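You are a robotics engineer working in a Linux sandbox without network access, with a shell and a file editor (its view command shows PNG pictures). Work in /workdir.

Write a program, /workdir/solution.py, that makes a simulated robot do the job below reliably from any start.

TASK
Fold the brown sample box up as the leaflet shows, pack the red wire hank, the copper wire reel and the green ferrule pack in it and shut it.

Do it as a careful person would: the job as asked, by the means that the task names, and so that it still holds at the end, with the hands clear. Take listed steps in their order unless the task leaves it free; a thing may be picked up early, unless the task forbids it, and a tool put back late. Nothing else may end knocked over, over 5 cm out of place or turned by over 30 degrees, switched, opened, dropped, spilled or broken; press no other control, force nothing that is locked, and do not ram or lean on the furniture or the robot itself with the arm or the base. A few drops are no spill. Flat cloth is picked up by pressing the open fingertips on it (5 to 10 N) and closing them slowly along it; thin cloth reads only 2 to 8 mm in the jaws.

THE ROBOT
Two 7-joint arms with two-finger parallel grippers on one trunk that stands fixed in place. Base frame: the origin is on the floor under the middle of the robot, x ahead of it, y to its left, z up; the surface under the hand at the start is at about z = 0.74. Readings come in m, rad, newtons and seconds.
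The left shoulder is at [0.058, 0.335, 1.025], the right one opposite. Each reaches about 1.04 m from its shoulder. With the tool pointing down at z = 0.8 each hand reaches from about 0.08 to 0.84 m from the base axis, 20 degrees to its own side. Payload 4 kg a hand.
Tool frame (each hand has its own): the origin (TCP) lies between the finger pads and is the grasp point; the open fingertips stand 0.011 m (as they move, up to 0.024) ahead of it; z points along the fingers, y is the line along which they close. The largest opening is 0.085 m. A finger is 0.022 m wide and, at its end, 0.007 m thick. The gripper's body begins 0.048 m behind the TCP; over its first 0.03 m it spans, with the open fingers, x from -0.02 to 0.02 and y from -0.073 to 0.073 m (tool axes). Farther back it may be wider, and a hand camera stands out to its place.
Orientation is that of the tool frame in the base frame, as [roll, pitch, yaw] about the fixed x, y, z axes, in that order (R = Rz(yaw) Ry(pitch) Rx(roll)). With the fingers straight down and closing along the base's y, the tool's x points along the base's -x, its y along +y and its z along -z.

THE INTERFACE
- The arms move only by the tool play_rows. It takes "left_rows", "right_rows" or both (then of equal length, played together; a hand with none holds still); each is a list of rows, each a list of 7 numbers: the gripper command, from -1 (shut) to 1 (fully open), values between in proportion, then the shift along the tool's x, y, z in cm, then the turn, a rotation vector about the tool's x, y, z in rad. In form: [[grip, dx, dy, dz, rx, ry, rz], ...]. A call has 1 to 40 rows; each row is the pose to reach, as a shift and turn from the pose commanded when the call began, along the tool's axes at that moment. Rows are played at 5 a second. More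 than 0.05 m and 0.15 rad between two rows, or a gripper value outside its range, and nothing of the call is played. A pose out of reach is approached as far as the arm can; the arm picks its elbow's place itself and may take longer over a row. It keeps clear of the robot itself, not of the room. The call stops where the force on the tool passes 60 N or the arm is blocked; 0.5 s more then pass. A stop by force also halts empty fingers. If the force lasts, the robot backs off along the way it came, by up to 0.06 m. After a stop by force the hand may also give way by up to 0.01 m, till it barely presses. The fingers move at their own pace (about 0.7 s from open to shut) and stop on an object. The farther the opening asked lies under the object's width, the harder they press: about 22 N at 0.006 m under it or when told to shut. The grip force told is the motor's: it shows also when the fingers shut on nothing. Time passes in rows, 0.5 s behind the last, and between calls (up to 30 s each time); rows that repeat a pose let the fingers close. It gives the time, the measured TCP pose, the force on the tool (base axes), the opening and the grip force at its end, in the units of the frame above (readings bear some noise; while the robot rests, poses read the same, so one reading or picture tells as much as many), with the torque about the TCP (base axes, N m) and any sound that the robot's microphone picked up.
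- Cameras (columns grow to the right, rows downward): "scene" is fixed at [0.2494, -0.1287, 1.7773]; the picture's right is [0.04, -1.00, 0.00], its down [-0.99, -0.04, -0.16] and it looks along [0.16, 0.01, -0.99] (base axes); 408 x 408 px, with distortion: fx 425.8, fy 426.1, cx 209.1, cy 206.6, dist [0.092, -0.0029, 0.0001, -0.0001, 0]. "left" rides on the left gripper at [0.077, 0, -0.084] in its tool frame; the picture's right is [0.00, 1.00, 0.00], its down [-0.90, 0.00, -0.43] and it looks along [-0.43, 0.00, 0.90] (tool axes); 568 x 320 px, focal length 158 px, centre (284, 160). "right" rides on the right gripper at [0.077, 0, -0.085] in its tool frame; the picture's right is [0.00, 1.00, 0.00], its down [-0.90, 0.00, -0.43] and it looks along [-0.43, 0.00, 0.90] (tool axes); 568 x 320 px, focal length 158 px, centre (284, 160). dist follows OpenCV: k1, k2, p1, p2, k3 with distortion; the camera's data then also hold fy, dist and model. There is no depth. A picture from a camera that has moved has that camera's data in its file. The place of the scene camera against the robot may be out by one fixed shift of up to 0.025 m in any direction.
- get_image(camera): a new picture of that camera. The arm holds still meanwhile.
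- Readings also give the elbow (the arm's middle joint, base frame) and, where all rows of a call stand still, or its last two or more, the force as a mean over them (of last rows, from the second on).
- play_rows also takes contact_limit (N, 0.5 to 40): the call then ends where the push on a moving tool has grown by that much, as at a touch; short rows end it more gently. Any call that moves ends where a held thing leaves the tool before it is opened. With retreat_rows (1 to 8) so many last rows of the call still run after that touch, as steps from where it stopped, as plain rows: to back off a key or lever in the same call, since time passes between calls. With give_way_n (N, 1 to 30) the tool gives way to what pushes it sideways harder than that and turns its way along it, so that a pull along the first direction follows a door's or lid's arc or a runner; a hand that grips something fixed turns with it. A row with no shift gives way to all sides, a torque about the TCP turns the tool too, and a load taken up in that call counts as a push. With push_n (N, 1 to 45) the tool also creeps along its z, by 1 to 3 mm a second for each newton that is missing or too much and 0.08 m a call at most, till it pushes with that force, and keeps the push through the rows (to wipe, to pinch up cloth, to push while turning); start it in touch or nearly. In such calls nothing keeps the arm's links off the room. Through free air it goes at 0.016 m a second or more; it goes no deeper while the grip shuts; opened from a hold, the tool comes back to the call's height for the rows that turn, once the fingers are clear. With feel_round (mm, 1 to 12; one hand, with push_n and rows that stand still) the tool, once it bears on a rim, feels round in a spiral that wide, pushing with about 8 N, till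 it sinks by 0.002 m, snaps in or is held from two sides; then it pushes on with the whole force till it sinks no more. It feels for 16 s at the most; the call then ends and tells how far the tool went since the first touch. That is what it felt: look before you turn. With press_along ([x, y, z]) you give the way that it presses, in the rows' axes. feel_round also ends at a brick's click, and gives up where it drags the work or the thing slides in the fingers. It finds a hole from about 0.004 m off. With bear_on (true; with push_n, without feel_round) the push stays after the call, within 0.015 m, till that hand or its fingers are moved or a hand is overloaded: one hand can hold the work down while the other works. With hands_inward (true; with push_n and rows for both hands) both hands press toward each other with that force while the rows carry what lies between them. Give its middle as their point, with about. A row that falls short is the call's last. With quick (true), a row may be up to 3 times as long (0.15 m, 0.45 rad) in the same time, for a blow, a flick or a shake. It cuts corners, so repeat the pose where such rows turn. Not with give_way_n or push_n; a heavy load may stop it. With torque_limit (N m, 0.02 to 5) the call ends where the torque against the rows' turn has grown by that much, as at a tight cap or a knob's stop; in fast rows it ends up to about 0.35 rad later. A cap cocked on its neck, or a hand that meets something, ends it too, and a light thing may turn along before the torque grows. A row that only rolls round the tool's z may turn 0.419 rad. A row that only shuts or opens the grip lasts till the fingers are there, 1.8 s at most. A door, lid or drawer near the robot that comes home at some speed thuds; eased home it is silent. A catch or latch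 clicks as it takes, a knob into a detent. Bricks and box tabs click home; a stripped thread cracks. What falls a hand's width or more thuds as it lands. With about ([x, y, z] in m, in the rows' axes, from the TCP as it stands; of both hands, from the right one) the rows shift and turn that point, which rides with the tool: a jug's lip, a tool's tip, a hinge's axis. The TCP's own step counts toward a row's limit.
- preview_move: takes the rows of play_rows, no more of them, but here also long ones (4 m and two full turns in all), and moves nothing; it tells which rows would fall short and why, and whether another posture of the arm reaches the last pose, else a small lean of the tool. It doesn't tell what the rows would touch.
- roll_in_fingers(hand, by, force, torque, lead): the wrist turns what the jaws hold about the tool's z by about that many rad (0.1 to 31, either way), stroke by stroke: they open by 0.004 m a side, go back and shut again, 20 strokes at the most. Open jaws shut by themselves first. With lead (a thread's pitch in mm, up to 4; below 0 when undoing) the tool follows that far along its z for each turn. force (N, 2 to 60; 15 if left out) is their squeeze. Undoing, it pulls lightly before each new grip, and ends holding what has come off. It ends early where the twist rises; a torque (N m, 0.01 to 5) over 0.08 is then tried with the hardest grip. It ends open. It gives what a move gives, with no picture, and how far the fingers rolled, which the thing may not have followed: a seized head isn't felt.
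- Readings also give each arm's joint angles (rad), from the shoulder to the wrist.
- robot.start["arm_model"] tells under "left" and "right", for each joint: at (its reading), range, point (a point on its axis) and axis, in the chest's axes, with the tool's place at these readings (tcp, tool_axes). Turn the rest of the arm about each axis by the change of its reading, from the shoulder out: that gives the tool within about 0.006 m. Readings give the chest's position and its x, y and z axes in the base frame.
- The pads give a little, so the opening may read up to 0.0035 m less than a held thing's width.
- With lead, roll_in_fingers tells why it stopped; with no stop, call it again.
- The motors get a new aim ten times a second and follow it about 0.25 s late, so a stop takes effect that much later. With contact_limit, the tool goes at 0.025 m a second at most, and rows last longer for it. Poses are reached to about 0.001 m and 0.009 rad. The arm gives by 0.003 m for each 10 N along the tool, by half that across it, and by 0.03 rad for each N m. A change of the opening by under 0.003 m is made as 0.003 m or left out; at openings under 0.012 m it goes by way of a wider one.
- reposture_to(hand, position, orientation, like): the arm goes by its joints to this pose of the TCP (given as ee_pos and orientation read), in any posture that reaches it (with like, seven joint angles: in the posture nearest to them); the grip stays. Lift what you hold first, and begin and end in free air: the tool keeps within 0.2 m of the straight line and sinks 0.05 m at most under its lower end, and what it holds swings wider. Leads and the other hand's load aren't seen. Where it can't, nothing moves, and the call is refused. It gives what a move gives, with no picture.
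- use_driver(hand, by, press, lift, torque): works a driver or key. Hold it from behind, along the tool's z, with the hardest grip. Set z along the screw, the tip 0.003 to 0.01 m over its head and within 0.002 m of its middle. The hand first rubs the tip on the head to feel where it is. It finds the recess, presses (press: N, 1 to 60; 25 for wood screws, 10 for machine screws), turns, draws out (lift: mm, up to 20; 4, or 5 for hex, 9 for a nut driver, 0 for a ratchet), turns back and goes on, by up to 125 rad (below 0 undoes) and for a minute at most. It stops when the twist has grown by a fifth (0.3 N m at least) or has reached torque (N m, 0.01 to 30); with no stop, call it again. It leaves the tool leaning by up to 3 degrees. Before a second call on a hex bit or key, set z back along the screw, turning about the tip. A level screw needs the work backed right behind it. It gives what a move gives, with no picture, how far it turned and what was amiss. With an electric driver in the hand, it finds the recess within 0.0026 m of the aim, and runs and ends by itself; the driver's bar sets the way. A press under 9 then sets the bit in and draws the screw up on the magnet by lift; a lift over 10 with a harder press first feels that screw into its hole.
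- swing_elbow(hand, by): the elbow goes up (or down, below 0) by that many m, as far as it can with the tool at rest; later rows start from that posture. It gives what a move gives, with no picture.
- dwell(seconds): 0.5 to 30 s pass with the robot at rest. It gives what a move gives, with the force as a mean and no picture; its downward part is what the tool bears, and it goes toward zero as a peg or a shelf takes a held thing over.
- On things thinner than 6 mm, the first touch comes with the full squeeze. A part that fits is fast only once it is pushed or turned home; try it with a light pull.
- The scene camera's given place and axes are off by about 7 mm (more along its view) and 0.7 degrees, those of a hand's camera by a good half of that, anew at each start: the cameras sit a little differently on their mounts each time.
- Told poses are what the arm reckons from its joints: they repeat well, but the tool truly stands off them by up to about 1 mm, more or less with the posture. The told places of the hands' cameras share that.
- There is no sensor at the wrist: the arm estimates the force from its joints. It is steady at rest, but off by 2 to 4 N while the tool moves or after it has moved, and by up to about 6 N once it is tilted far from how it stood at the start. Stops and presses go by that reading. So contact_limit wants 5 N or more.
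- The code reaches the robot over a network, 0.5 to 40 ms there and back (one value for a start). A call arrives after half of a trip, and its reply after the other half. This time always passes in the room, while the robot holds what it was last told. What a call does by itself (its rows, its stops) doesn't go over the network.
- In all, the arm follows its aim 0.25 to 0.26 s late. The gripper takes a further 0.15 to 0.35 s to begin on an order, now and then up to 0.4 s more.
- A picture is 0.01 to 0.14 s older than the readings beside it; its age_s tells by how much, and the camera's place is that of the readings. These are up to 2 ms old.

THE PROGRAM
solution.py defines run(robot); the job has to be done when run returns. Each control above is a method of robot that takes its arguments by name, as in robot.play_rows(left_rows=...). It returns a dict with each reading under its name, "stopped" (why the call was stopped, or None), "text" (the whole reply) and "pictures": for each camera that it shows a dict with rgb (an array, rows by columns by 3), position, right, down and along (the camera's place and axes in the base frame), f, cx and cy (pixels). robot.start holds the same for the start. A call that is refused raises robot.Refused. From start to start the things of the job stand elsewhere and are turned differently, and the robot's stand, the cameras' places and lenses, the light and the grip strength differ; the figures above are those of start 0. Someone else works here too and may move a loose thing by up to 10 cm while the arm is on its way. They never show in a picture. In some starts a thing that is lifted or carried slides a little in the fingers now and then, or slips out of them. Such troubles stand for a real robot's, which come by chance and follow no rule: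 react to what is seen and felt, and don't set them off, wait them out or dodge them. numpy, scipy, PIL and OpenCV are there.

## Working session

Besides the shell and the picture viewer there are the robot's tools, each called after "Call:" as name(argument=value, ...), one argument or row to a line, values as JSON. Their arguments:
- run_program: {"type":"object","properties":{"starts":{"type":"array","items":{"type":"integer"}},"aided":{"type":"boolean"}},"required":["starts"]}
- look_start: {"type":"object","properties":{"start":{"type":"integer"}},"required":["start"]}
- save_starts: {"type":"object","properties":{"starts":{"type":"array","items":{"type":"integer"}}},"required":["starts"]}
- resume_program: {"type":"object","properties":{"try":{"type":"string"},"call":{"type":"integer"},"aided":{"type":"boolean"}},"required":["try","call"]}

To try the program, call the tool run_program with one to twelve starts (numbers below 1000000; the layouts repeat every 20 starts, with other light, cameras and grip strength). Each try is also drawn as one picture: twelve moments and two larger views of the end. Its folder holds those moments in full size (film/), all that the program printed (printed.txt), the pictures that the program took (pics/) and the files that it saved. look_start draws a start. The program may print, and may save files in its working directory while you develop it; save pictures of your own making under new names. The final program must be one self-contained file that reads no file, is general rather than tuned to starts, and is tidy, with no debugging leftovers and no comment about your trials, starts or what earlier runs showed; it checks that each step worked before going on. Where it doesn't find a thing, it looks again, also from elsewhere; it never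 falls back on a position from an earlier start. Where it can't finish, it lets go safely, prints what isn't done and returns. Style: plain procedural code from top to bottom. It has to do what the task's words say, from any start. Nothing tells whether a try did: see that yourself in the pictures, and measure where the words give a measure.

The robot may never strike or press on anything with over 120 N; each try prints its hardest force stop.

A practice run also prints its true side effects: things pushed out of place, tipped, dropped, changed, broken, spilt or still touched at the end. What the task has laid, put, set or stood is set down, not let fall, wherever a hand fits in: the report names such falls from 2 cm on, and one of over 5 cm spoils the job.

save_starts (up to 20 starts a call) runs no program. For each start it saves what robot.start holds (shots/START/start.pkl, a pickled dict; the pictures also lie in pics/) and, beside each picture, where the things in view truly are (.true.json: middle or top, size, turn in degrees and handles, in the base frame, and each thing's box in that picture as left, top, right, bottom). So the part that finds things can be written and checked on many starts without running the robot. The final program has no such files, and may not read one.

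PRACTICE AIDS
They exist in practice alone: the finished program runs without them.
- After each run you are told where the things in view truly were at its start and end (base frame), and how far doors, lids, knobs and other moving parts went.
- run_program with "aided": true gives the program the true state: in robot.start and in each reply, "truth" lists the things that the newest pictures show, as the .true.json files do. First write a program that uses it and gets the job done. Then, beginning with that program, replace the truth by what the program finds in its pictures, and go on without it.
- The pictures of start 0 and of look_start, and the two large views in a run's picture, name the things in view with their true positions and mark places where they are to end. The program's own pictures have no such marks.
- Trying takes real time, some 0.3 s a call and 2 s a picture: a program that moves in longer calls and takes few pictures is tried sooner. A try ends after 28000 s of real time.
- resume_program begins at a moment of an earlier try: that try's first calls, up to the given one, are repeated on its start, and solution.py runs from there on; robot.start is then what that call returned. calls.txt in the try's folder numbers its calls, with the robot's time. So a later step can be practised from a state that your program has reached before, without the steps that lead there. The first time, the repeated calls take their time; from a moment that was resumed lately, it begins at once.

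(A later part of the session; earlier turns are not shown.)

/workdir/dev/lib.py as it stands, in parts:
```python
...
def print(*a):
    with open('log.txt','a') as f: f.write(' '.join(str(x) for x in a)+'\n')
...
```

View /workdir/v.png

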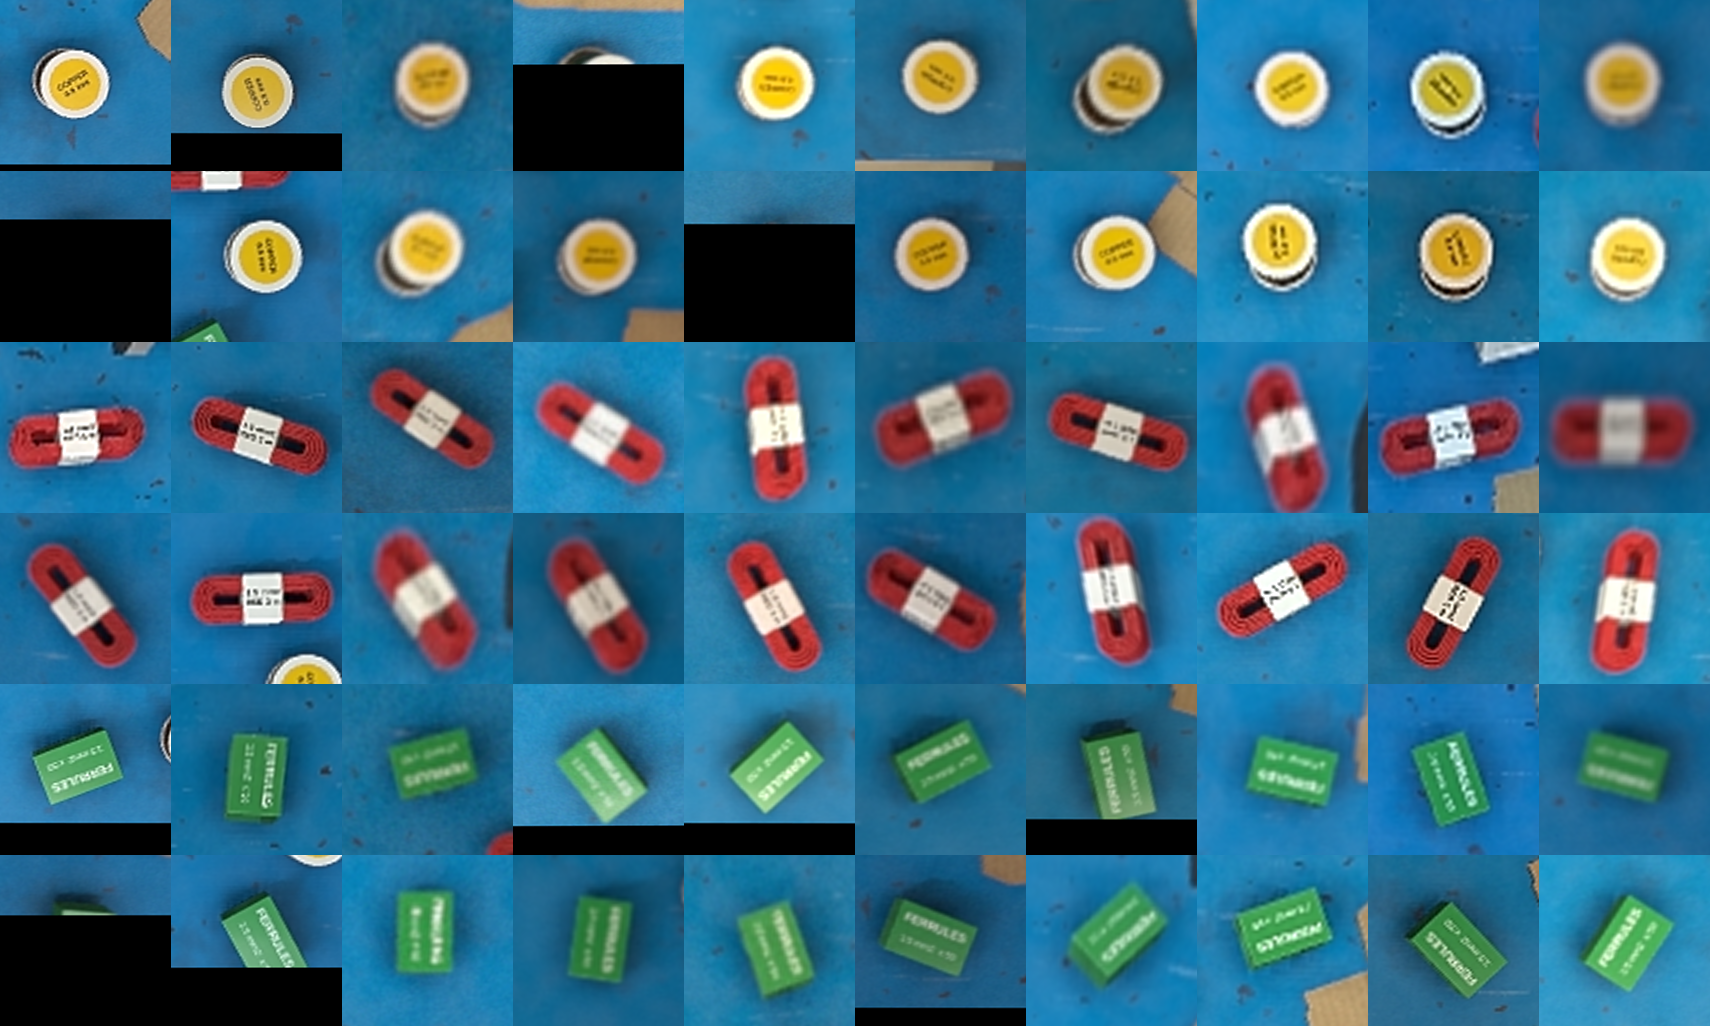

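```bash
cd /workdir; cat runs/*/log.txt | grep TEXT | sed 's/[0-9.]\+/N/g' | sort | uniq -c | sort -rn | cut -c1-330 | head -20; python3 -c "
import pickle;d=pickle.load(open('shots/0/start.pkl','rb'));print(d.keys());print([(j['range']) for j in d['arm_model']['left']['joints']] if 'joints' in d['arm_model']['left'] else d['arm_model']['left'])"
```

```text
     32    TEXT ["stopped in row N (right hand): the force on the tool changed by as much as was asked; the commanded pose now lies on the row's line, as far along as t"]
     14    TEXT ["stopped in row N (left hand): the force on the tool changed by as much as was asked; the commanded pose now lies on the row's line, as far along as th"]
     12    TEXT ['left hand out of reach, approached as far as the arm can: row N (row N: joint N at its end (N is at the shoulder); short by N m and N rad)']
     11    TEXT ['left hand out of reach, approached as far as the arm can: row N (row N: joint N, N at its end (N is at the shoulder); short by N m and N rad)']
      9    TEXT ['stopped in row N (left hand): the force on the tool passed its limit at N N (the readings are from after the stop); the commanded pose is now the mea']
      7    TEXT ['stops so far: N, the hardest at N N']
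      2    TEXT ['stopped in row N (right hand): the force on the tool passed its limit at N N (the readings are from after the stop); the commanded pose is now the me']
      2    TEXT ['stopped in row N (left hand): the held thing left the tool; the commanded pose is now the measured one']
      2    TEXT ['heard: click, click']
      1    TEXT ['stops so far: N, the hardest at N N', 'stopped in row N (left hand): the force on the tool passed its limit at N N (the readings are from after the stop); the commanded pose is now the mea']
      1    TEXT ['stopped in row N (right hand): the arm was blocked (hand on the other arm); the commanded pose is now the measured one']
      1    TEXT ['right hand out of reach, approached as far as the arm can: row N (row N: joint N, N at its end (N is at the shoulder); short by N m and N rad)']
      1    TEXT ['left hand out of reach, approached as far as the arm can: row N (row N: the arm would meet the other arm; short by N m and N rad)']
      1    TEXT ['left hand out of reach, approached as far as the arm can: row N (row N: joint N, N at its end (N is at the shoulder); short by N m and N rad']
dict_keys(['stopped', 'text', 'clock', 'left_ee_pos', 'left_orientation', 'left_contact_force', 'left_torque', 'left_gripper_width', 'left_grasp_force', 'left_joint angles', 'left_elbow', 'right_ee_pos', 'right_orientation', 'right_contact_force', 'right_torque', 'right_gripper_width', 'right_grasp_force', 'right_joint angles', 'right_elbow', 'chest position', 'chest axes', 'pictures', 'arm_model'])
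{'at': [-0.28501, 0.60633, -0.98716, 1.46328, 0.50894, 1.34408, 2.40751], 'range': [[-3.05433, 3.05433], [-2.19911, 2.19911], [-3.05433, 3.05433], [0.03491, 2.53073], [-3.05433, 3.05433], [-2.04204, 2.04204], [-3.05433, 3.05433]], 'point': [[0.06, 0.33, -0.1284], [0.0585, 0.3352, 0.0], [0.1717, 0.375, 0.1729], [0.2836, 0.4041, 0.3488], [0.4313, 0.2635, 0.3052], [0.5078, 0.1942, 0.2815], [0.5078, 0.1939, 0.114]], 'axis': [[0.0, 0.0, -1.0], [-0.2811, 0.9597, 0.0], [0.5468, 0.1602, 0.8218], [0.5032, 0.7216, -0.4755], [0.724, -0.6524, -0.2239], [0.6693, 0.743, -0.0007], [0.0002, -0.0012, -1.0]], 'slides': [False, False, False, False, False, False, False], 'tcp': [0.5078, 0.1937, -0.028], 'tool_axes': [[-1.0, -0.0008, -0.0002], [-0.0008, 1.0, -0.0012], [0.0002, -0.0012, -1.0]]}
```

```bash
cd /workdir; ls; ls dev; cat dev/lib.py
```

```text
dev
fit.py
geo.py
geo2.py
lg
m0.png
m1.png
mk
pics
pv
runs
shots
solution.py
start0
t1.py
t2.py
t3.py
tab.py
tab2.py
top.py
v.png
v2.png
e1.py
e10.py
e11.py
e12.py
e13.py
e14.py
e2.py
e20.py
e3.py
e4.py
e5.py
e6.py
e7.py
e8.py
e9.py
kin.py
lib.py
like.py
steps.py
vis.py
import numpy as np, cv2
from scipy.spatial.transform import Rotation as Rot

S = {}
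L_, R_ = 'left', 'right'
rad = np.radians
def rot(rpy): return Rot.from_euler('xyz', rpy).as_matrix()
def about(axis, deg):
    axis=np.array(axis,float); return Rot.from_rotvec(axis/np.linalg.norm(axis)*rad(deg)).as_matrix()
def tiplen(w):
    ry = 37 - (85.4 - w)/2
    return 11 + np.sqrt(57.5**2 - ry**2) - 44
def frame(z,y):
    z=np.array(z,float); z/=np.linalg.norm(z); y=np.array(y,float); y-=z*(y@z); y/=np.linalg.norm(y)
    return np.array([np.cross(y,z),y,z]).T
def framex(z,x):
    z=np.array(z,float); z/=np.linalg.norm(z); x=np.array(x,float); x-=z*(x@z); x/=np.linalg.norm(x)
    return np.array([x,np.cross(z,x),z]).T
def note(r):
    if 'clock' in r:
        S['last'] = r
        for h in (L_,R_): S.setdefault('Q',{}).setdefault(h,[]).append(r[h+'_joint angles'])
    for t in r.get('truth',[]) or []:
        S.setdefault('T',{})[t['name'].replace('brown sample box ','')]=t
def meas(h):
    r=S['last']; return np.array(r[h+'_ee_pos'])*1000, rot(r[h+'_orientation'])
def init(robot):
    S.clear(); S['robot'] = robot; r = robot.start; note(r)
    if 'clock' not in r: r=robot.dwell(seconds=0.5); note(r)
    for h in (L_,R_):
        p,R=meas(h); w=r[h+'_gripper_width']*1000
        S[h] = dict(p=p, R=R, w=85. if w>84 else 0. if w<2 else w)
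def setbox(o,yaw):
    S['o']=np.array(o,float); S['B']=about([0,0,1],yaw)
def truebox():
    T=S['T']; b=T['brown sample box']; ys=[b['yaw']]
    o=np.array(T['inside']['top'])*1000; o[2]=740
    setbox(o,b['yaw'])
def pose(tip,R,w):
    """box-frame fingertip pose -> base frame TCP pose"""
    Rw=S['B']@R
    return (S['o']+S['B']@np.array(tip,float)-Rw[:,2]*tiplen(w), Rw, w)
def cur(h):
    c=S[h]; return (c['p'],c['R'],c['w'])
def tipof(h,m=True):
    p,R=meas(h) if m else cur(h)[:2]; w=S['last'][h+'_gripper_width']*1000 if m else S[h]['w']
    return S['B'].T@(p+R[:,2]*tiplen(w)-S['o'])
MID={L_:-30.,R_:30.}
D0=np.diag([1.,-1,-1])
def split(h,R):
    ax=np.cross([0,0,-1.],R[:,2]); s=np.linalg.norm(ax)
    sw=ax/s*np.arctan2(s,-R[2,2]) if s>1e-9 else np.zeros(3)
    x=Rot.from_rotvec(-sw).apply(R[:,0])
    phi=(np.degrees(np.arctan2(x[1],x[0]))-MID[h]+180)%360-180+MID[h]
    return sw,phi
def lerp(h,a,b,t):
    (s0,f0),(s1,f1)=split(h,a[1]),split(h,b[1])
    R=Rot.from_rotvec(s0+(s1-s0)*t).as_matrix()@about([0,0,1],f0+(f1-f0)*t)@D0
    return (a[0]+(b[0]-a[0])*t, R, a[2]+(b[2]-a[2])*t)
def turn(h,a,b):
    (s0,f0),(s1,f1)=split(h,a[1]),split(h,b[1])
    return np.hypot(np.linalg.norm(s1-s0),rad(f1-f0))*1.0+0.3*min(np.linalg.norm(s1-s0),abs(rad(f1-f0)))
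def play(left=None,right=None,step=40,astep=0.14,**kw):
    paths={h:(p if isinstance(p,list) else [p]) for h,p in ((L_,left),(R_,right)) if p is not None}
    n=max(len(p) for p in paths.values())
    for h in paths: paths[h]=[cur(h)]+paths[h]+[paths[h][-1]]*(n-len(paths[h]))
    dense={h:[] for h in paths}
    for i in range(n):
        k=1
        for h,p in paths.items():
            k=max(k,np.ceil(np.linalg.norm(p[i+1][0]-p[i][0])/step),np.ceil(turn(h,p[i],p[i+1])/astep))
        for h,p in paths.items():
            dense[h]+=[lerp(h,p[i],p[i+1],j/k) for j in range(1,int(k)+1)]
    m=len(next(iter(dense.values()))); i=0
    while i<m:
        n=min(40,m-i)
        for h,d in dense.items():
            tot=np.cumsum([turn(h,x,y) for x,y in zip([cur(h)]+d[i:i+n],d[i:i+n])]); n=min(n,max(1,int((tot<2.6).sum())))
        args={}
        for h,d in dense.items():
            p0,R0,_=cur(h)
            args[h+'_rows']=[[float(x) for x in (np.clip(w/42.5-1,-1,1),*(R0.T@(p-p0)/10),*Rot.from_matrix(R0.T@R).as_rotvec())] for p,R,w in d[i:i+n]]
        r=S['robot'].play_rows(**args,**kw); note(r)
        ex=[l for l in r['text'].split('\n') if not l.startswith(('clock','left_','right_','chest','right joints','left joints','stops so far'))]
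        if ex: print('   TEXT',[e[:150] for e in ex])
        bad=r['stopped'] or any('short' in l or 'out of reach' in l for l in ex)
        for h,d in dense.items():
            p,R,w=d[i+n-1]; S[h].update(p=p,R=R,w=w)
            if bad or 'push_n' in kw: S[h]['p'],S[h]['R']=meas(h)
        if r['stopped']: break
        if bad: break
        i+=n
    return r
def mv(h,path,**kw): return play(**{h:path},**kw)
def show(tag,*hs):
    r=S['last']; s=f"{tag} t={r['clock']}"
    for h in hs:
        s+=f" | {h[0]} tip {np.round(tipof(h),1)} cmd {np.round(tipof(h,False),1)} F {np.round(S['B'].T@r[h+'_contact_force'],1)} w {r[h+'_gripper_width']*1000:.1f}"
    print(s)
def snap(*cams):
    seen={}
    for c in cams or ('scene',):
        r=S['robot'].get_image(camera=c); note(r)
        for t in r.get('truth',[]) or []: seen[t['name'].replace('brown sample box ','')]=t
    b=seen.get('inside')
    print('      ',{k:t['now'] for k,t in seen.items() if 'now' in t and abs(t['now'])>0.4}, b and (np.round(S['B'].T@(np.array(b['top'])*1000-S['o'])),b['yaw']))
    return r
def print(*a):
    with open('log.txt','a') as f: f.write(' '.join(str(x) for x in a)+'\n')
np.set_printoptions(suppress=True,linewidth=200)
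def angs(*names):
    t={x['name'].replace('brown sample box ',''):x for x in S['last'].get('truth',[]) or []}
    s=' '.join(f"{n}={t[n]['now']}" if n in t else f'{n}=?' for n in names)
    if 'inside' in t: s+=f" box {np.round(S['B'].T@(np.array(t['inside']['top'])*1000-S['o']))} {t['inside']['yaw']}"
    return s
def fing(pt,R,w,side):
    """pose with the inner tip edge of one finger (side=+1: at tool +y) at pt"""
    return pose(np.array(pt,float)-side*R[:,1]*w/2,R,w)
def force(h): return S['B'].T@np.array(S['last'][h+'_contact_force'])
def shifted(h,d):
    p,R,w=cur(h); return (p+S['B']@np.array(d,float),R,w)
DOWN=np.array([0,0,-1.])
PIV={'back wall':(0,84.9),'front wall':(0,-88.2),'left side':(-81.5,-1.7),'right side':(81.5,-1.7)}
def truenow():
    return {x['name'].replace('brown sample box ',''):x for x in S['last'].get('truth',[]) or []}
def truebox(again=False):
    T=truenow(); A=[];B=[]
    if 'inside' in T: A.append((0,0)); B.append(T['inside']['top'][:2])
    if 'brown sample box' in T: A.append((0,-1.7)); B.append(T['brown sample box']['centre'][:2])
    for k,p in PIV.items():
        if k in T: A.append(p); B.append(T[k]['pivot'][:2])
    if len(A)<4:
        note(S['robot'].get_image(camera='scene'))
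        if not again: return truebox(True)
    A=np.array(A,float);B=np.array(B)*1000; a0,b0=A.mean(0),B.mean(0); H=(A-a0).T@(B-b0)
    a=np.degrees(np.arctan2(H[0,1]-H[1,0],H[0,0]+H[1,1]))
    if len(A)<4: a=T['inside']['yaw']
    o=b0-about([0,0,1],a)[:2,:2]@a0
    setbox([*o,740],a); print('box',o.round(1),round(a,2),len(A))
def tool(lean_to,lean,cam):
    """tool whose top leans by lean degrees toward the horizontal direction lean_to, camera toward cam"""
    d=np.array([*lean_to,0.]); d/=np.linalg.norm(d)
    return about(np.cross([0,0,1.],d),lean)@framex(DOWN,[*cam,0])
def press(h,at,R,want,top=3):
    mv(h,pose([*at,top+12],R,0)); f0=force(h)
    low=abs(R[2,0])*11+abs(R[2,1])*6.5
    mv(h,pose([*at,top+low-1],R,0),step=6)
    want=np.array(want,float)
    for k in (0.45,0.8,1,1):
        mv(h,[shifted(h,-0.5*(want*k-(force(h)-f0)))]*2)
    S[h]['f0']=f0; show('pressed '+angs(),h)
def lift(h,dz=80):
    t=tipof(h); R=S['B'].T@meas(h)[1]
    mv(h,[pose(t+[0,0,3],R,S[h]['w']),pose(t+[0,0,dz],R,S[h]['w'])])
    if np.linalg.norm(meas(h)[0]-S[h]['p'])>3: S[h]['p'],S[h]['R']=meas(h); print('resync',h)
```

```bash
cd /workdir; cat dev/steps.py
```

```text
UP=np.array([0,0,1.])
def wait(t): note(S['robot'].dwell(seconds=t))
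def mark(tag):
    for h in (L_,R_):
        q=np.array(S['Q'][h]); print('   q',h[0],q.min(0).round(1),q.max(0).round(1)); S['Q'][h]=[S['Q'][h][-1]]
    print('=====',tag,'t',S['last']['clock'])
    with open('states.txt','a') as f: f.write(tag+'|'+repr(dict(o=S['o'].tolist(),B=S['B'].tolist(),**{h:[S[h]['p'].tolist(),S[h]['R'].tolist(),float(S[h]['w'])] for h in (L_,R_)}))+'\n')
def restore():
    d=RESUME; S['o']=np.array(d['o']); S['B']=np.array(d['B'])
    for h in (L_,R_): S[h].update(p=np.array(d[h][0]),R=np.array(d[h][1]),w=d[h][2])
def ready():
    for h,y in ((L_,0.2),(R_,-0.27)):
        r=S['robot'].reposture_to(hand=h,position=[0.42,y,1.03],orientation=[np.pi,0,0],like=[0.35,0.25,0,1.7,0,1.2,-0.35]); note(r)
        S[h]['p'],S[h]['R']=meas(h); print(h,r[h+'_joint angles'],r['stopped'])
def yawof(): return np.degrees(np.arctan2(S['B'][1,0],S['B'][0,0]))%360
def drag(to,yaw):
    at={L_:(0,-115),R_:(0,100)}
    R={L_:tool((0,-1),10,(0,-1)),R_:tool((0,1),10,(0,1))}
    both=lambda z:{h:pose([*at[h],z[h] if isinstance(z,dict) else z],R[h],0) for h in at}
    y0=yawof(); o0=S['o'].copy()
    play(**both(120)); play(**both(12)); f0={h:force(h)[2] for h in at}
    z={h:1. for h in at}
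    for i in range(3):
        play(**{h:[p]*2 for h,p in both(z).items()},step=6)
        z={h:z[h]-0.4*(12-(force(h)[2]-f0[h])) for h in at}
    path={h:[] for h in at}
    n=int(max(np.linalg.norm(o0[:2]-to)/10,abs(yaw-y0)/3))+1
    for t in np.linspace(0,1,n+1)[1:]:
        setbox(o0+(np.array([*to,740])-o0)*t,y0+(yaw-y0)*t)
        for h,p in both(z).items(): path[h].append(p)
    play(**path); show('dragged '+angs(),L_,R_); play(**both(10),step=6); play(**both(120))
def edge_lift(h,H,n,L,cam,names,holder,W=60,wants=(15,18,12,16),top=60):
    H=np.array([*H,0.]); n=np.array([*n,0.])
    Rr=tool(n[:2],4,cam); sd=np.sign(Rr[:,1]@n)
    F=lambda r,z,w=W: fing(H+n*r+UP*z,Rr,w,sd)
    hh,at,Rh=holder
    play(**{hh:pose([*at,90],Rh,0),h:F(L+7,90)}); mv(h,F(L+7,8))
    mv(h,F(L+7,-5),step=2,contact_limit=6)
    z=(tipof(h)+sd*Rr[:,1]*W/2)[2]-1.5
    for want in wants:
        press(hh,at,Rh,(0,0,33))
        mv(h,F(L+2,z)); f0=force(h)@n
        play(**{hh:[shifted(hh,n*k) for k in (2,4,5)],h:[F(L-7*k/3,z) for k in (1,2,3,3)]}); f=force(h)@n
        push=float(np.clip(7*want/max(f,6),7,want))
        play(**{hh:[shifted(hh,n*2)]*2,h:[F(L-push,z)]*2}); show(f'push {f0:.1f} {f:.1f} {push:.1f} '+angs(*names),h)
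        def at_(b,r): return F(r*np.cos(rad(b)),z*max(0,1-b/20)+2*min(1,b/10)+r*np.sin(rad(b)))
        r=mv(h,[at_(b,L-push) for b in (1.5,3,5,7.5,10,13,*np.linspace(16,top,12))]); show('top '+angs(*names),h)
        ok=not r['stopped'] and np.linalg.norm(tipof(h)-tipof(h,False))>3
        if ok: mv(h,[at_(b,L-push) for b in np.linspace(top,24,6)[1:]])
        mv(h,[F(L+7,22),F(L+7,3)],step=6); print('out '+angs(*names))
        if ok: break
        lift(hh,20)
    return F
def crease(h,H,n,L,cam,name,top,holder):
    F=edge_lift(h,H,n,L,cam,[name],holder)
    def arc2(b):
        t=rad(b); r=L-2
        if b<86: return F(r*np.cos(t)+1.5*np.sin(t),1.5+r*np.sin(t)-1.5*np.cos(t)-14)
        r=L-15
        return F(r*np.cos(t)+1.5*np.sin(t),1.5+r*np.sin(t)-1.5*np.cos(t))
    mv(h,[arc2(b) for b in np.linspace(30,top,20)])
    wait(8); show('held '+angs(name),h)
    mv(h,[arc2(b) for b in np.linspace(top,70,9)[1:]]+[F(L*0.4,110)]); lift(holder[0]); print('end '+angs(name))
def sides():
    hold=(L_,(0,-35),tool((0,-1),30,(0,-1)))
    for s,nm in ((1,'right side'),(-1,'left side')):
        crease(R_,(s*81.5,25),(s,0),53.2,(0,1),nm,TOP[s],hold); snap('right'); truebox()
def ears(e,top=152):
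    """e=-1 front, +1 back"""
    h,hh=(L_,R_) if e<0 else (R_,L_)
    Rh=tool((0,-e),15,(0,-e)); R=tool((0,e),0,(0,e)); v0=-84.9 if e<0 else 81.5; Z=20
    for s in (1,-1):
        nm=('right' if s>0 else 'left'); names=(nm+' side',nm+(' front' if e<0 else ' back')+' ear')
        P=lambda a,b,z=Z: pose([s*(81.5-a),v0-e*b,z],R,0)
        G=lambda z,w: pose([s*81.5,-e*30-e*(z-28)*0.27,z],Rh,w)
        def arc(th,r=44):
            t=rad(th); a=r*np.sin(t)-1.5*np.cos(t); b=-r*np.cos(t)-1.5*np.sin(t)
            return P(a-6.5*np.clip(np.cos(t)*4,-1,1),b-11*np.clip(th/25,-1,1))
        play(**{h:P(-48,-14,100),hh:G(100,36)}); play(**{h:P(-48,-14),hh:G(28,36)}); mv(hh,[G(28,0)]*4); show('grip '+angs(*names),hh)
        mv(h,[arc(t) for t in np.linspace(-50,top,20)[1:]])
        wait(8); print('held',angs(*names))
        mv(h,[arc(t) for t in np.linspace(top,75,8)[1:]]); p=tipof(h,False); mv(hh,[G(28,36)]*3)
        play(**{h:pose([p[0],p[1],100],R,0),hh:G(100,36)}); print('rest',angs(*names))
    snap(h)
def chain(al,be,r):
    """point on the outer face of the inner wall, r from its hinge"""
    d=lambda a:np.array([-np.cos(rad(a)),np.sin(rad(a))])
    return np.array([-88.2,1.5])+53.2*d(al)+6.7*d(al+be/2)+r*d(al+be)+1.5*d(al+be-90)
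NM=('front wall','wall top','inner wall','left side','left front ear','right front ear')
def front1():
    hold=(R_,(0,42),tool((0,1),20,(0,1)))
    edge_lift(L_,(0,-145),(0,-1),54.3,(-1,0),NM[:3],hold,wants=(12,16,12,18))
def short(*n):
    t=truenow(); return ' '.join(str(t[k]['now']) if k in t else '?' for k in n)
def rollpose(al,be,r,push=0):
    ab=al+be
    R=tool((0,1),np.interp(ab,[195,250],[0,6]),(0,-1)); x=-R[:,0]
    if ab<88: v,z=chain(al,be,51); z-=np.interp(ab,[40,88],[17,9]); c=1
    elif ab<180: v,z=chain(al,be,r); c=1
    else: v,z=chain(al,be,r); c=-1
    return pose(np.array([0,v-push,z])-c*11*x,R,0)

def E(v,z,lean=0):
    R=tool((0,-1),lean,(0,-1)); return pose(np.array([0,v,z])+11*R[:,0],R,0)
def EP(r,a,l): return E(-88.2-r*np.cos(rad(a)),1.5+r*np.sin(rad(a)),l)
def front2():
    mv(L_,[pose([0,-240,70],S['B'].T@cur(L_)[1],S[L_]['w']),E(-210,70,20),E(-210,70,20),E(-210,10,20)])
    mv(L_,[EP(*p) for p in ((102,4.5,20),(98,11,24),(94,20,28),(88,34,28),(88,50,20),(88,70,8),(89,90,0),(90,104,0))],step=12); print(short(*NM),force(L_).round(1))
    wait(5); mv(L_,[EP(92,80,5),EP(100,50,20),E(-195,40,25),E(-185,14,25)]); print(short(*NM))
def iron(want=14):
    mv(L_,[EP(*p) for p in ((60,15,25),(44,30,25),(42,55,20),(42,75,12),(42,88,6))],step=12); print('upright',short(*NM),force(L_).round(1))
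    mv(L_,[E(-89.7,60,2),E(-89,70)],step=8); f0=force(L_)[2]
    mv(L_,[E(-88.2+17*np.sin(rad(t)),55+17*np.cos(rad(t))) for t in (20,40,60,80)]+[E(-70,55)]*2,step=3); print('top',short(*NM),force(L_).round(1),tipof(L_).round(1))
    for k in range(3):
        f=force(L_)[2]-f0
        if f>want-2: break
        mv(L_,[shifted(L_,[0,0,-0.5*(want-f)])]*2,step=3); print('top',short(*NM),force(L_).round(1),tipof(L_).round(1))
    mv(L_,[E(-68,57),E(-55,57),E(-35,55),rollpose(90,115,41)],step=6); print('slid',short(*NM),force(L_).round(1))
    mv(L_,[rollpose(90,b,41) for b in (120,130,140,150,158)],step=10); print(short(*NM),force(L_).round(1),tipof(L_).round(1))
def I(v,z,lean=6):
    R=tool((0,1),lean,(0,-1)); return pose(np.array([0,v,z])-11*R[:,0],R,0)
def tuck():
    R=tool((0,-1),0,(0,-1))
    mv(L_,[I(-64,10),I(-65,8)],step=4); print(short(*NM),force(L_).round(1),tipof(L_).round(1))
    f0=force(L_)[1]; back=0
    for k in range(10):
        f=force(L_)[1]-f0
        if f>23: break
        d=np.clip((max(f,0)+5)/1.7-back,0,4); back+=d
        r=play(left=[shifted(L_,[0,-2.5*k,0.9*k]) for k in (1,2,2)],right=[shifted(R_,[0,d*k/2,0]) for k in (1,2,2)]); print(short(*NM),force(L_).round(1),tipof(L_).round(1),force(R_).round(1),angs())
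    t=tipof(L_); Rl=S['B'].T@cur(L_)[1]
    play(left=[pose(t+[0,2,-3],Rl,0)],right=[shifted(R_,[0,-back,0])],step=2); print('eased',short(*NM),force(L_).round(1),angs())
    mv(L_,[pose(t+[0,15,0],Rl,0),pose(t+[0,20,20],Rl,0),pose(t+[0,20,65],Rl,0),pose([0,-76,75],R,0),pose([0,-76,62],R,0)],step=15); print(short(*NM))
    mv(L_,[pose([0,-76,46],R,0)]*2,step=2); print(short(*NM),force(L_).round(1),tipof(L_).round(1))
    mv(L_,pose([0,-76,110],R,0),step=15); lift(R_,120); snap('left')
def wings(top=167):
    crease(L_,(77,213),(1,0),45,(0,-1),'right lid wing',top,(R_,(0,276),tool((0,1),30,(0,1)))); snap('left'); truebox()
    mv(L_,pose([0,100,120],tool((0,-1),20,(0,-1)),0))
    crease(R_,(-77,250),(-1,0),45,(0,1),'left lid wing',top,(L_,(0,170),tool((0,-1),20,(0,-1)))); snap('right'); truebox()
def flap(top=115):
    hold=(L_,(0,175),tool((0,-1),18,(0,-1)))
    crease(R_,(0,301.1),(0,1),45,(-1,0),'lid flap',top,hold); snap('right'); truebox()

def vz(a): return np.array([0,np.cos(rad(a)),np.sin(rad(a))])
def lidpt(a,lam,r): return np.array([0,84.9,1.5])+52.9*vz(a)+r*vz(a+lam)
def backup():
    Rh=tool((0,-1),28,(0,-1))
    mv(L_,[pose([0,100,130],Rh,0),pose([0,0,100],Rh,0)]); press(L_,(0,0),Rh,(0,0,15))
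    def G(a,fl,w,r=16):
        return pose(lidpt(a,0,163.3)+r*vz(fl),tool((0,1),90-fl,(-1,0)),w)
    mv(R_,[G(0,72,34,100),G(0,72,34,50)]); mv(R_,G(0,72,34),step=12); mv(R_,[G(0,72,0)]*3); show('pinched '+angs('lid flap'),R_)
    for a0,a1 in ((0,30),(30,60),(60,90)):
        mv(R_,[G(a,72+a*0.55,0) for a in np.linspace(a0,a1,9)[1:]]); show(angs('back wall','lid','lid flap'),R_,L_)
    wait(7); snap('scene')
    mv(R_,[G(a,72+a*0.55+(90-a)*0.3,0) for a in np.linspace(90,48,10)[1:]]); show(angs('back wall','lid','lid flap'),R_)
    mv(R_,[G(48,111,40)]*3+[G(48,111,40,100)]); lift(L_,120); snap('scene'); snap('right')
NL=('back wall','lid','lid flap','left lid wing','right lid wing')
def RL(l): return tool((0,1),l,(-1,0))
def onlid(a,lam,s,l,w,off=0):
    """front finger of the right hand on the lid's outer face"""
    R=RL(l); sd=-np.sign(R[1,1]); psi=180-a-lam
    n=vz(a+lam-90)
    return fing(lidpt(a,lam,s)+n*(1.5+off+6.5*max(0,np.sin(rad(psi-l)))),R,w,sd)
def straddle(psi,B=(0,88.5,44)):
    n=vz(90-psi); d=-((np.array(B)-lidpt(90,0,0))@n-1.5)
    R=RL(psi+np.degrees(np.arcsin(d/85))); return fing(B,R,85,np.sign(R[1,1]))
def Lf(v,z,lean):
    R=tool((0,-1),lean,(0,-1)); return pose(np.array([0,v,z])+11*R[:,0],R,0)
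def shut1():
    Rh=tool((0,-1),40,(0,-1))
    play(left=pose([0,-77,130],Rh,0),right=onlid(22,0,260,45,0))
    press(L_,(0,-76.6),Rh,(0,0,15),top=57)
    mv(R_,onlid(22,0,148,45,0))
    for ps in ([(a,0,148,45,0) for a in (30,40,50,60)],[(a,0,148,45,0) for a in (70,80,90)],[(90,10,140,42,30),(90,20,130,40,60),(90,30,115,40,85),(90,30,115,40,85)],[(90,40,95,40,85),(90,50,76,40,85)]):
        mv(R_,[onlid(*p) for p in ps],step=20); print(short(*NL),force(R_).round(1),force(L_).round(1),angs())
    mv(R_,[straddle(38,(0,93,44)),straddle(38)],step=6); print(short(*NL),force(R_).round(1),angs())
    t=tipof(L_); mv(L_,[pose(t+[0,0,3],Rh,0),Lf(-104,72,36),Lf(-104,44,33),Lf(-90,44,33)],step=15); print(short(*NL),force(R_).round(1),angs())
    mv(R_,[straddle(p) for p in (33,28,24,21)],step=6); print(short(*NL),force(R_).round(1),angs())
def shut2():
    mv(L_,[Lf(-108,50,28),Lf(-110,72,15)],step=15); print(short(*NL),angs())
    for v,z in ((-95,70),(-85,66),(-74,65)):
        mv(L_,Lf(v,z,15),step=5); print(short(*NL),force(L_).round(1),force(R_).round(1),angs())
    for p in (16,12,9,7):
        mv(R_,straddle(p),step=3); print(p,short(*NL),force(L_).round(1),force(R_).round(1),angs())
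    mv(L_,[Lf(-85,66,15),Lf(-110,80,15)],step=6); print(short(*NL),force(R_).round(1),angs()); snap('left')
    for p in (3,0):
        mv(R_,straddle(p),step=3); print(p,short(*NL),force(R_).round(1),angs())
def shut3():
    R=tool((0,-1),15,(0,-1))
    mv(L_,[Lf(-100,100,15),pose([0,-66,100],R,0)]); press(L_,(0,-66),R,(0,0,12),top=56); print(short(*NL))
    wait(10); print(short(*NL))
    lift(R_,130); lift(L_,100); print(short(*NL)); wait(10); print(short(*NL)); snap('left'); snap('scene')
```

```bash
cd /workdir; cat dev/vis.py; cat t2.py; cat mk; cat lg; cat pv
```

```text
import numpy as np, cv2
from scipy.optimize import least_squares
from scipy.spatial.transform import Rotation as Rot
rad=np.radians
TABLE=740.
def about(axis, deg):
    axis=np.array(axis,float); return Rot.from_rotvec(axis/np.linalg.norm(axis)*rad(deg)).as_matrix()
def both_sides(half): return half+[(-u,v) for u,v in half[::-1]]
def panels():
    P={'base':(None,(0,0),(0,1),both_sides([(81.5,-88.2),(81.5,84.9)])),
       'front':('base',(0,-88.2),(0,-1),both_sides([(83,-141.4),(83,-88.2)])),
       'top':('front',(0,-141.4),(0,-1),both_sides([(79.5,-148.1),(79.5,-141.4)])),
       'inner':('top',(0,-148.1),(0,-1),both_sides([(26,-199.3),(28,-202.5),(58,-202.5),(60,-199.3),(75.5,-199.3),(78,-148.1)])),
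       'back':('base',(0,84.9),(0,1),both_sides([(81.5,84.9),(81.5,137.8)])),
       'lid':('back',(0,137.8),(0,1),both_sides([(77,137.8),(77,301.1)])),
       'flap':('lid',(0,301.1),(0,1),both_sides([(72,301.1),(60,346.1)]))}
    for s in (1,-1):
        m=lambda pts:[(s*u,v) for u,v in pts]
        P['side',s]=('base',(s*81.5,0),(s,0),m([(81.5,-84.9),(134.7,-84.9),(134.7,81.5),(81.5,81.5)]))
        for e,v0 in ((-1,-84.9),(1,81.5)):
            P['ear',s,e]=(('side',s),(0,v0),(0,e),m([(84.2,v0),(133.2,v0),(133.2,v0+e*38.6),(123.2,v0+e*58.6),(84.2,v0+e*58.6)]))
        P['wing',s]=('lid',(s*77,0),(s,0),m([(77,143.5),(86,146),(95,151.5),(104,160.5),(113,174),(122,192),(122,276),(77,293.5)]))
    return P
PANELS=panels()
def placings(angles):
    out={}
    for k,(parent,at,n,_) in PANELS.items():
        if parent is None: out[k]=(np.eye(3),np.zeros(3)); continue
        R0,t0=out[parent]; R=about((n[1],-n[0],0),angles.get(k,0)); a=np.array([*at,1.5])
        out[k]=(R0@R,t0+R0@(a-R@a))
    return out
def rim_points(step=5):
    """points along the outlines of both faces of every panel, with the outline's direction"""
    key,P,T=[],[],[]
    for i,(_,_,_,poly) in enumerate(PANELS.values()):
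        for a,b in zip(poly,poly[1:]+poly[:1]):
            a,b=np.array(a,float),np.array(b,float); n=int(np.linalg.norm(b-a)/step)
            for t in (np.arange(n)+.5)/max(n,1):
                for z in (0,3): key.append(i); P.append([*(a+(b-a)*t),z]); T.append([*((b-a)/np.linalg.norm(b-a)),0])
    return np.array(key),np.array(P),np.array(T)
RIM=rim_points()
def to_world(box,key,P):
    pl=list(placings(box['angles']).values()); R=np.array([p[0] for p in pl])[key]; t=np.array([p[1] for p in pl])[key]
    return (np.einsum('nij,nj->ni',R,P)+t)@about((0,0,1),box['yaw']).T+[box['x'],box['y'],TABLE]
def camera(pic,fix):
    A=np.array([pic['right'],pic['down'],pic['along']]).T
    return np.array(pic['position'])*1000+A@fix[:3], A@Rot.from_rotvec(rad(fix[3:6])).as_matrix(), pic['f']*(1+fix[6]/100)
def project(pic,fix,P):
    p,A,f=camera(pic,fix); d=(P-p)@A; z=np.maximum(d[...,2:],10)
    return d[...,:2]/z*f+[pic['cx']+fix[7],pic['cy']+fix[8]]
def warmth(rgb):
    f=rgb.astype('f4'); return (f[...,0]-f[...,2])/(f[...,0]+f[...,2]+20)
def sample(img,uv):
    uv=uv.astype('f4'); return cv2.remap(img,uv[...,0],uv[...,1],cv2.INTER_LINEAR,borderValue=0)
def silhouette(pic,fix,box,k=3):
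    h,w=pic['rgb'].shape[:2]; m=np.zeros((h*k,w*k),np.uint8)
    for i,(_,_,_,poly) in enumerate(PANELS.values()):
        n=len(poly); P=np.array([[*q,z] for z in (0,3) for q in poly],float)
        uv=np.round(((project(pic,fix,to_world(box,np.full(2*n,i),P))+.5)*k-.5).clip(-9000,9000)).astype('i4')
        for q in [uv[:n],uv[n:]]+[uv[[j,(j+1)%n,(j+1)%n+n,j+n]] for j in range(n)]: cv2.fillPoly(m,[q],255)
    return m,k
def outline_matches(pic,fix,box,reach):
    key,P,T=RIM; uv=project(pic,fix,to_world(box,key,P)); t=project(pic,fix,to_world(box,key,P+T))-uv
    n=t[:,::-1]*[1,-1]/(np.linalg.norm(t,axis=1)[:,None]+1e-9)
    m,k=silhouette(pic,fix,box); h,w=pic['rgb'].shape[:2]
    inside=lambda d: sample(m,((uv+n*d+.5)*k-.5)[None])[0]>127
    a,b=inside(0.6),inside(-0.6); n[a]*=-1
    keep=(a!=b)&~inside(3)&(uv>3).all(1)&(uv<[w-4,h-4]).all(1)&(np.linalg.norm(t,axis=1)>0.1)
    key,P,uv,n=key[keep],P[keep],uv[keep],n[keep]
    if not len(key): return key,P,uv,n,np.zeros(0,bool),np.zeros(0,bool)
    s=np.arange(-reach-2,reach+2.1,0.5); line=uv[:,None]+n[:,None]*s[:,None]
    c=sample(pic['warm'],line); d=sample(pic['diff'],line)
    edge=(d[:,4:-5]>0)&(d[:,5:-4]<=0)&(c[:,:-9]>0.1)&(c[:,9:]<-0.25)
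    j=np.argmin(np.where(edge,abs(s[4:-5]),99),1)+4; i=np.arange(len(j)); ok=edge.any(1)
    off=s[j]+0.5*d[i,j]/np.maximum(d[i,j]-d[i,j+1],1e-6)
    mid=len(s)//2; wrong=~ok&((c[:,mid-5]<-0.25)&(c[:,mid+5]<-0.25))
    return key,P,uv+n*off[:,None],n,ok,wrong
def prep(pic):
    pic['warm']=warmth(pic['rgb']); f=pic['rgb'].astype('f4'); pic['diff']=f[...,0]-f[...,2]; return pic
import pickle,sys; sys.path.insert(0,'dev')
from vis import *
np.set_printoptions(suppress=True,precision=2,linewidth=200)
for st in (0,5,7,14):
    D=pickle.load(open(f'runs/040_start{st}/data.pkl','rb')); pics=[prep(c) for c in D['pics']]
    t=np.array([D['o'][0],D['o'][1],np.degrees(np.arctan2(D['B'][1,0],D['B'][0,0]))])
    x=np.r_[t,np.zeros(18),0]
    un=lambda x:(dict(x=x[0],y=x[1],yaw=x[2],angles={}),{'left':x[3:12],'right':x[12:21]})
    for reach in (16,10,6,3,2,2):
        b,F=un(x); M=[outline_matches(c,F[c['hand']],b,reach) for c in pics]
        def res(x,sep=False):
            b,F=un(x); r=[((project(c,F[c['hand']],to_world(b,k[ok],P[ok]))-uv[ok])*n[ok]).sum(1)-x[21] for c,(k,P,uv,n,ok,_) in zip(pics,M)]
            return r if sep else np.concatenate(r+[x[3:21]*0.05])
        x=least_squares(res,x,loss='soft_l1',f_scale=max(0.4,reach/6)).x
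    print(st,x[:3]-t,'bias',x[21].round(2),[c['f'] for c in pics[:2]]); print('  L',x[3:12],'\n  R',x[12:21]); print('  ',[f'{r.std():.2f}/{len(r)}/{len(m[0])}' for r,m in zip(res(x,True),M)])
    if st==5:
        b,F=un(x); V,U=np.meshgrid(np.arange(-215,360,1/3),np.arange(-145,145,1/3))
        P=np.dstack([U,V,U*0+3])@about((0,0,1),b['yaw']).T+[b['x'],b['y'],740]
        c=pics[5]; uv=project(c,F['right'],P).astype('f4'); im=cv2.remap(c['rgb'],uv[...,0],uv[...,1],cv2.INTER_CUBIC)[...,::-1].copy()
        for _,_,_,poly in PANELS.values(): cv2.polylines(im,[np.round((np.array(poly)[:,::-1]+[215,145])*3).astype('i4')],True,(0,0,255),1)
        cv2.imwrite('v.png',im)
#!/bin/bash
# mk e12 [run tag]
cd /workdir; cat dev/lib.py dev/steps.py dev/$1.py > solution.py
if [ -n "$2" ]; then echo "RESUME=$(grep "^$3|" runs/$2*/states.txt | tail -1 | cut -d'|' -f2)" >> solution.py; fi
#!/bin/bash
d=$(ls -d /workdir/runs/* | tail -${1:-1} | head -1); echo $d; find $d -name log.txt | xargs cat | grep -v 'TEXT \["stopped in row .*as was asked' | sed 's/  */ /g;s/front wall/fw/g;s/wall top/wt/g;s/inner wall/iw/g;s/left /L/g;s/right /R/g;s/front ear/fe/g;s/back ear/be/g;s/back wall/bw/g;s/lid wing/wing/g;s/lid flap/flap/g'
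for t in $(find $d -name log.txt | xargs grep '^=====' | awk '{print $NF}'); do grep " $t s " $d/calls.txt | tail -1; done
#!/usr/bin/env python3
import sys,glob,cv2,numpy as np,os
a=sys.argv[1:]
d=sorted(glob.glob('/workdir/runs/*'))[-1]
if a and a[0].startswith('r='):
    k=a.pop(0)[2:]; d=glob.glob('/workdir/runs/'+(k.replace('_','_start') if '_' in k else k+'*'))[0]
sc=1.0
if a and a[0].startswith('s='): sc=float(a.pop(0)[2:])
fs=sorted(f for f in glob.glob(d+'/pics/*.png') if not os.path.basename(f).startswith('000'))
if a:
    sel=[]
    for x in a:
        if ':' in x: i,j=x.split(':'); sel+=fs[int(i) if i else None:int(j) if j else None]
        else: sel.append(fs[int(x)])
    fs=sel
ims=[]
for f in fs:
    im=cv2.imread(f); s=320/im.shape[0]*sc; im=cv2.resize(im,None,fx=s,fy=s,interpolation=cv2.INTER_CUBIC)
    cv2.putText(im,os.path.basename(f)[:-4],(3,14),0,0.5,(0,255,255),1); ims.append(im)
W=1720; rows=[[]]
for im in ims:
    if rows[-1] and sum(i.shape[1] for i in rows[-1])+im.shape[1]>W: rows.append([])
    rows[-1].append(im)
rows=[np.hstack([i[:int(320*sc)] for i in r]) for r in rows]; w=max(r.shape[1] for r in rows)
cv2.imwrite('/workdir/v.png',np.vstack([np.pad(r,((0,0),(0,w-r.shape[1]),(0,0))) for r in rows])); print(d,[os.path.basename(f) for f in fs])
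```

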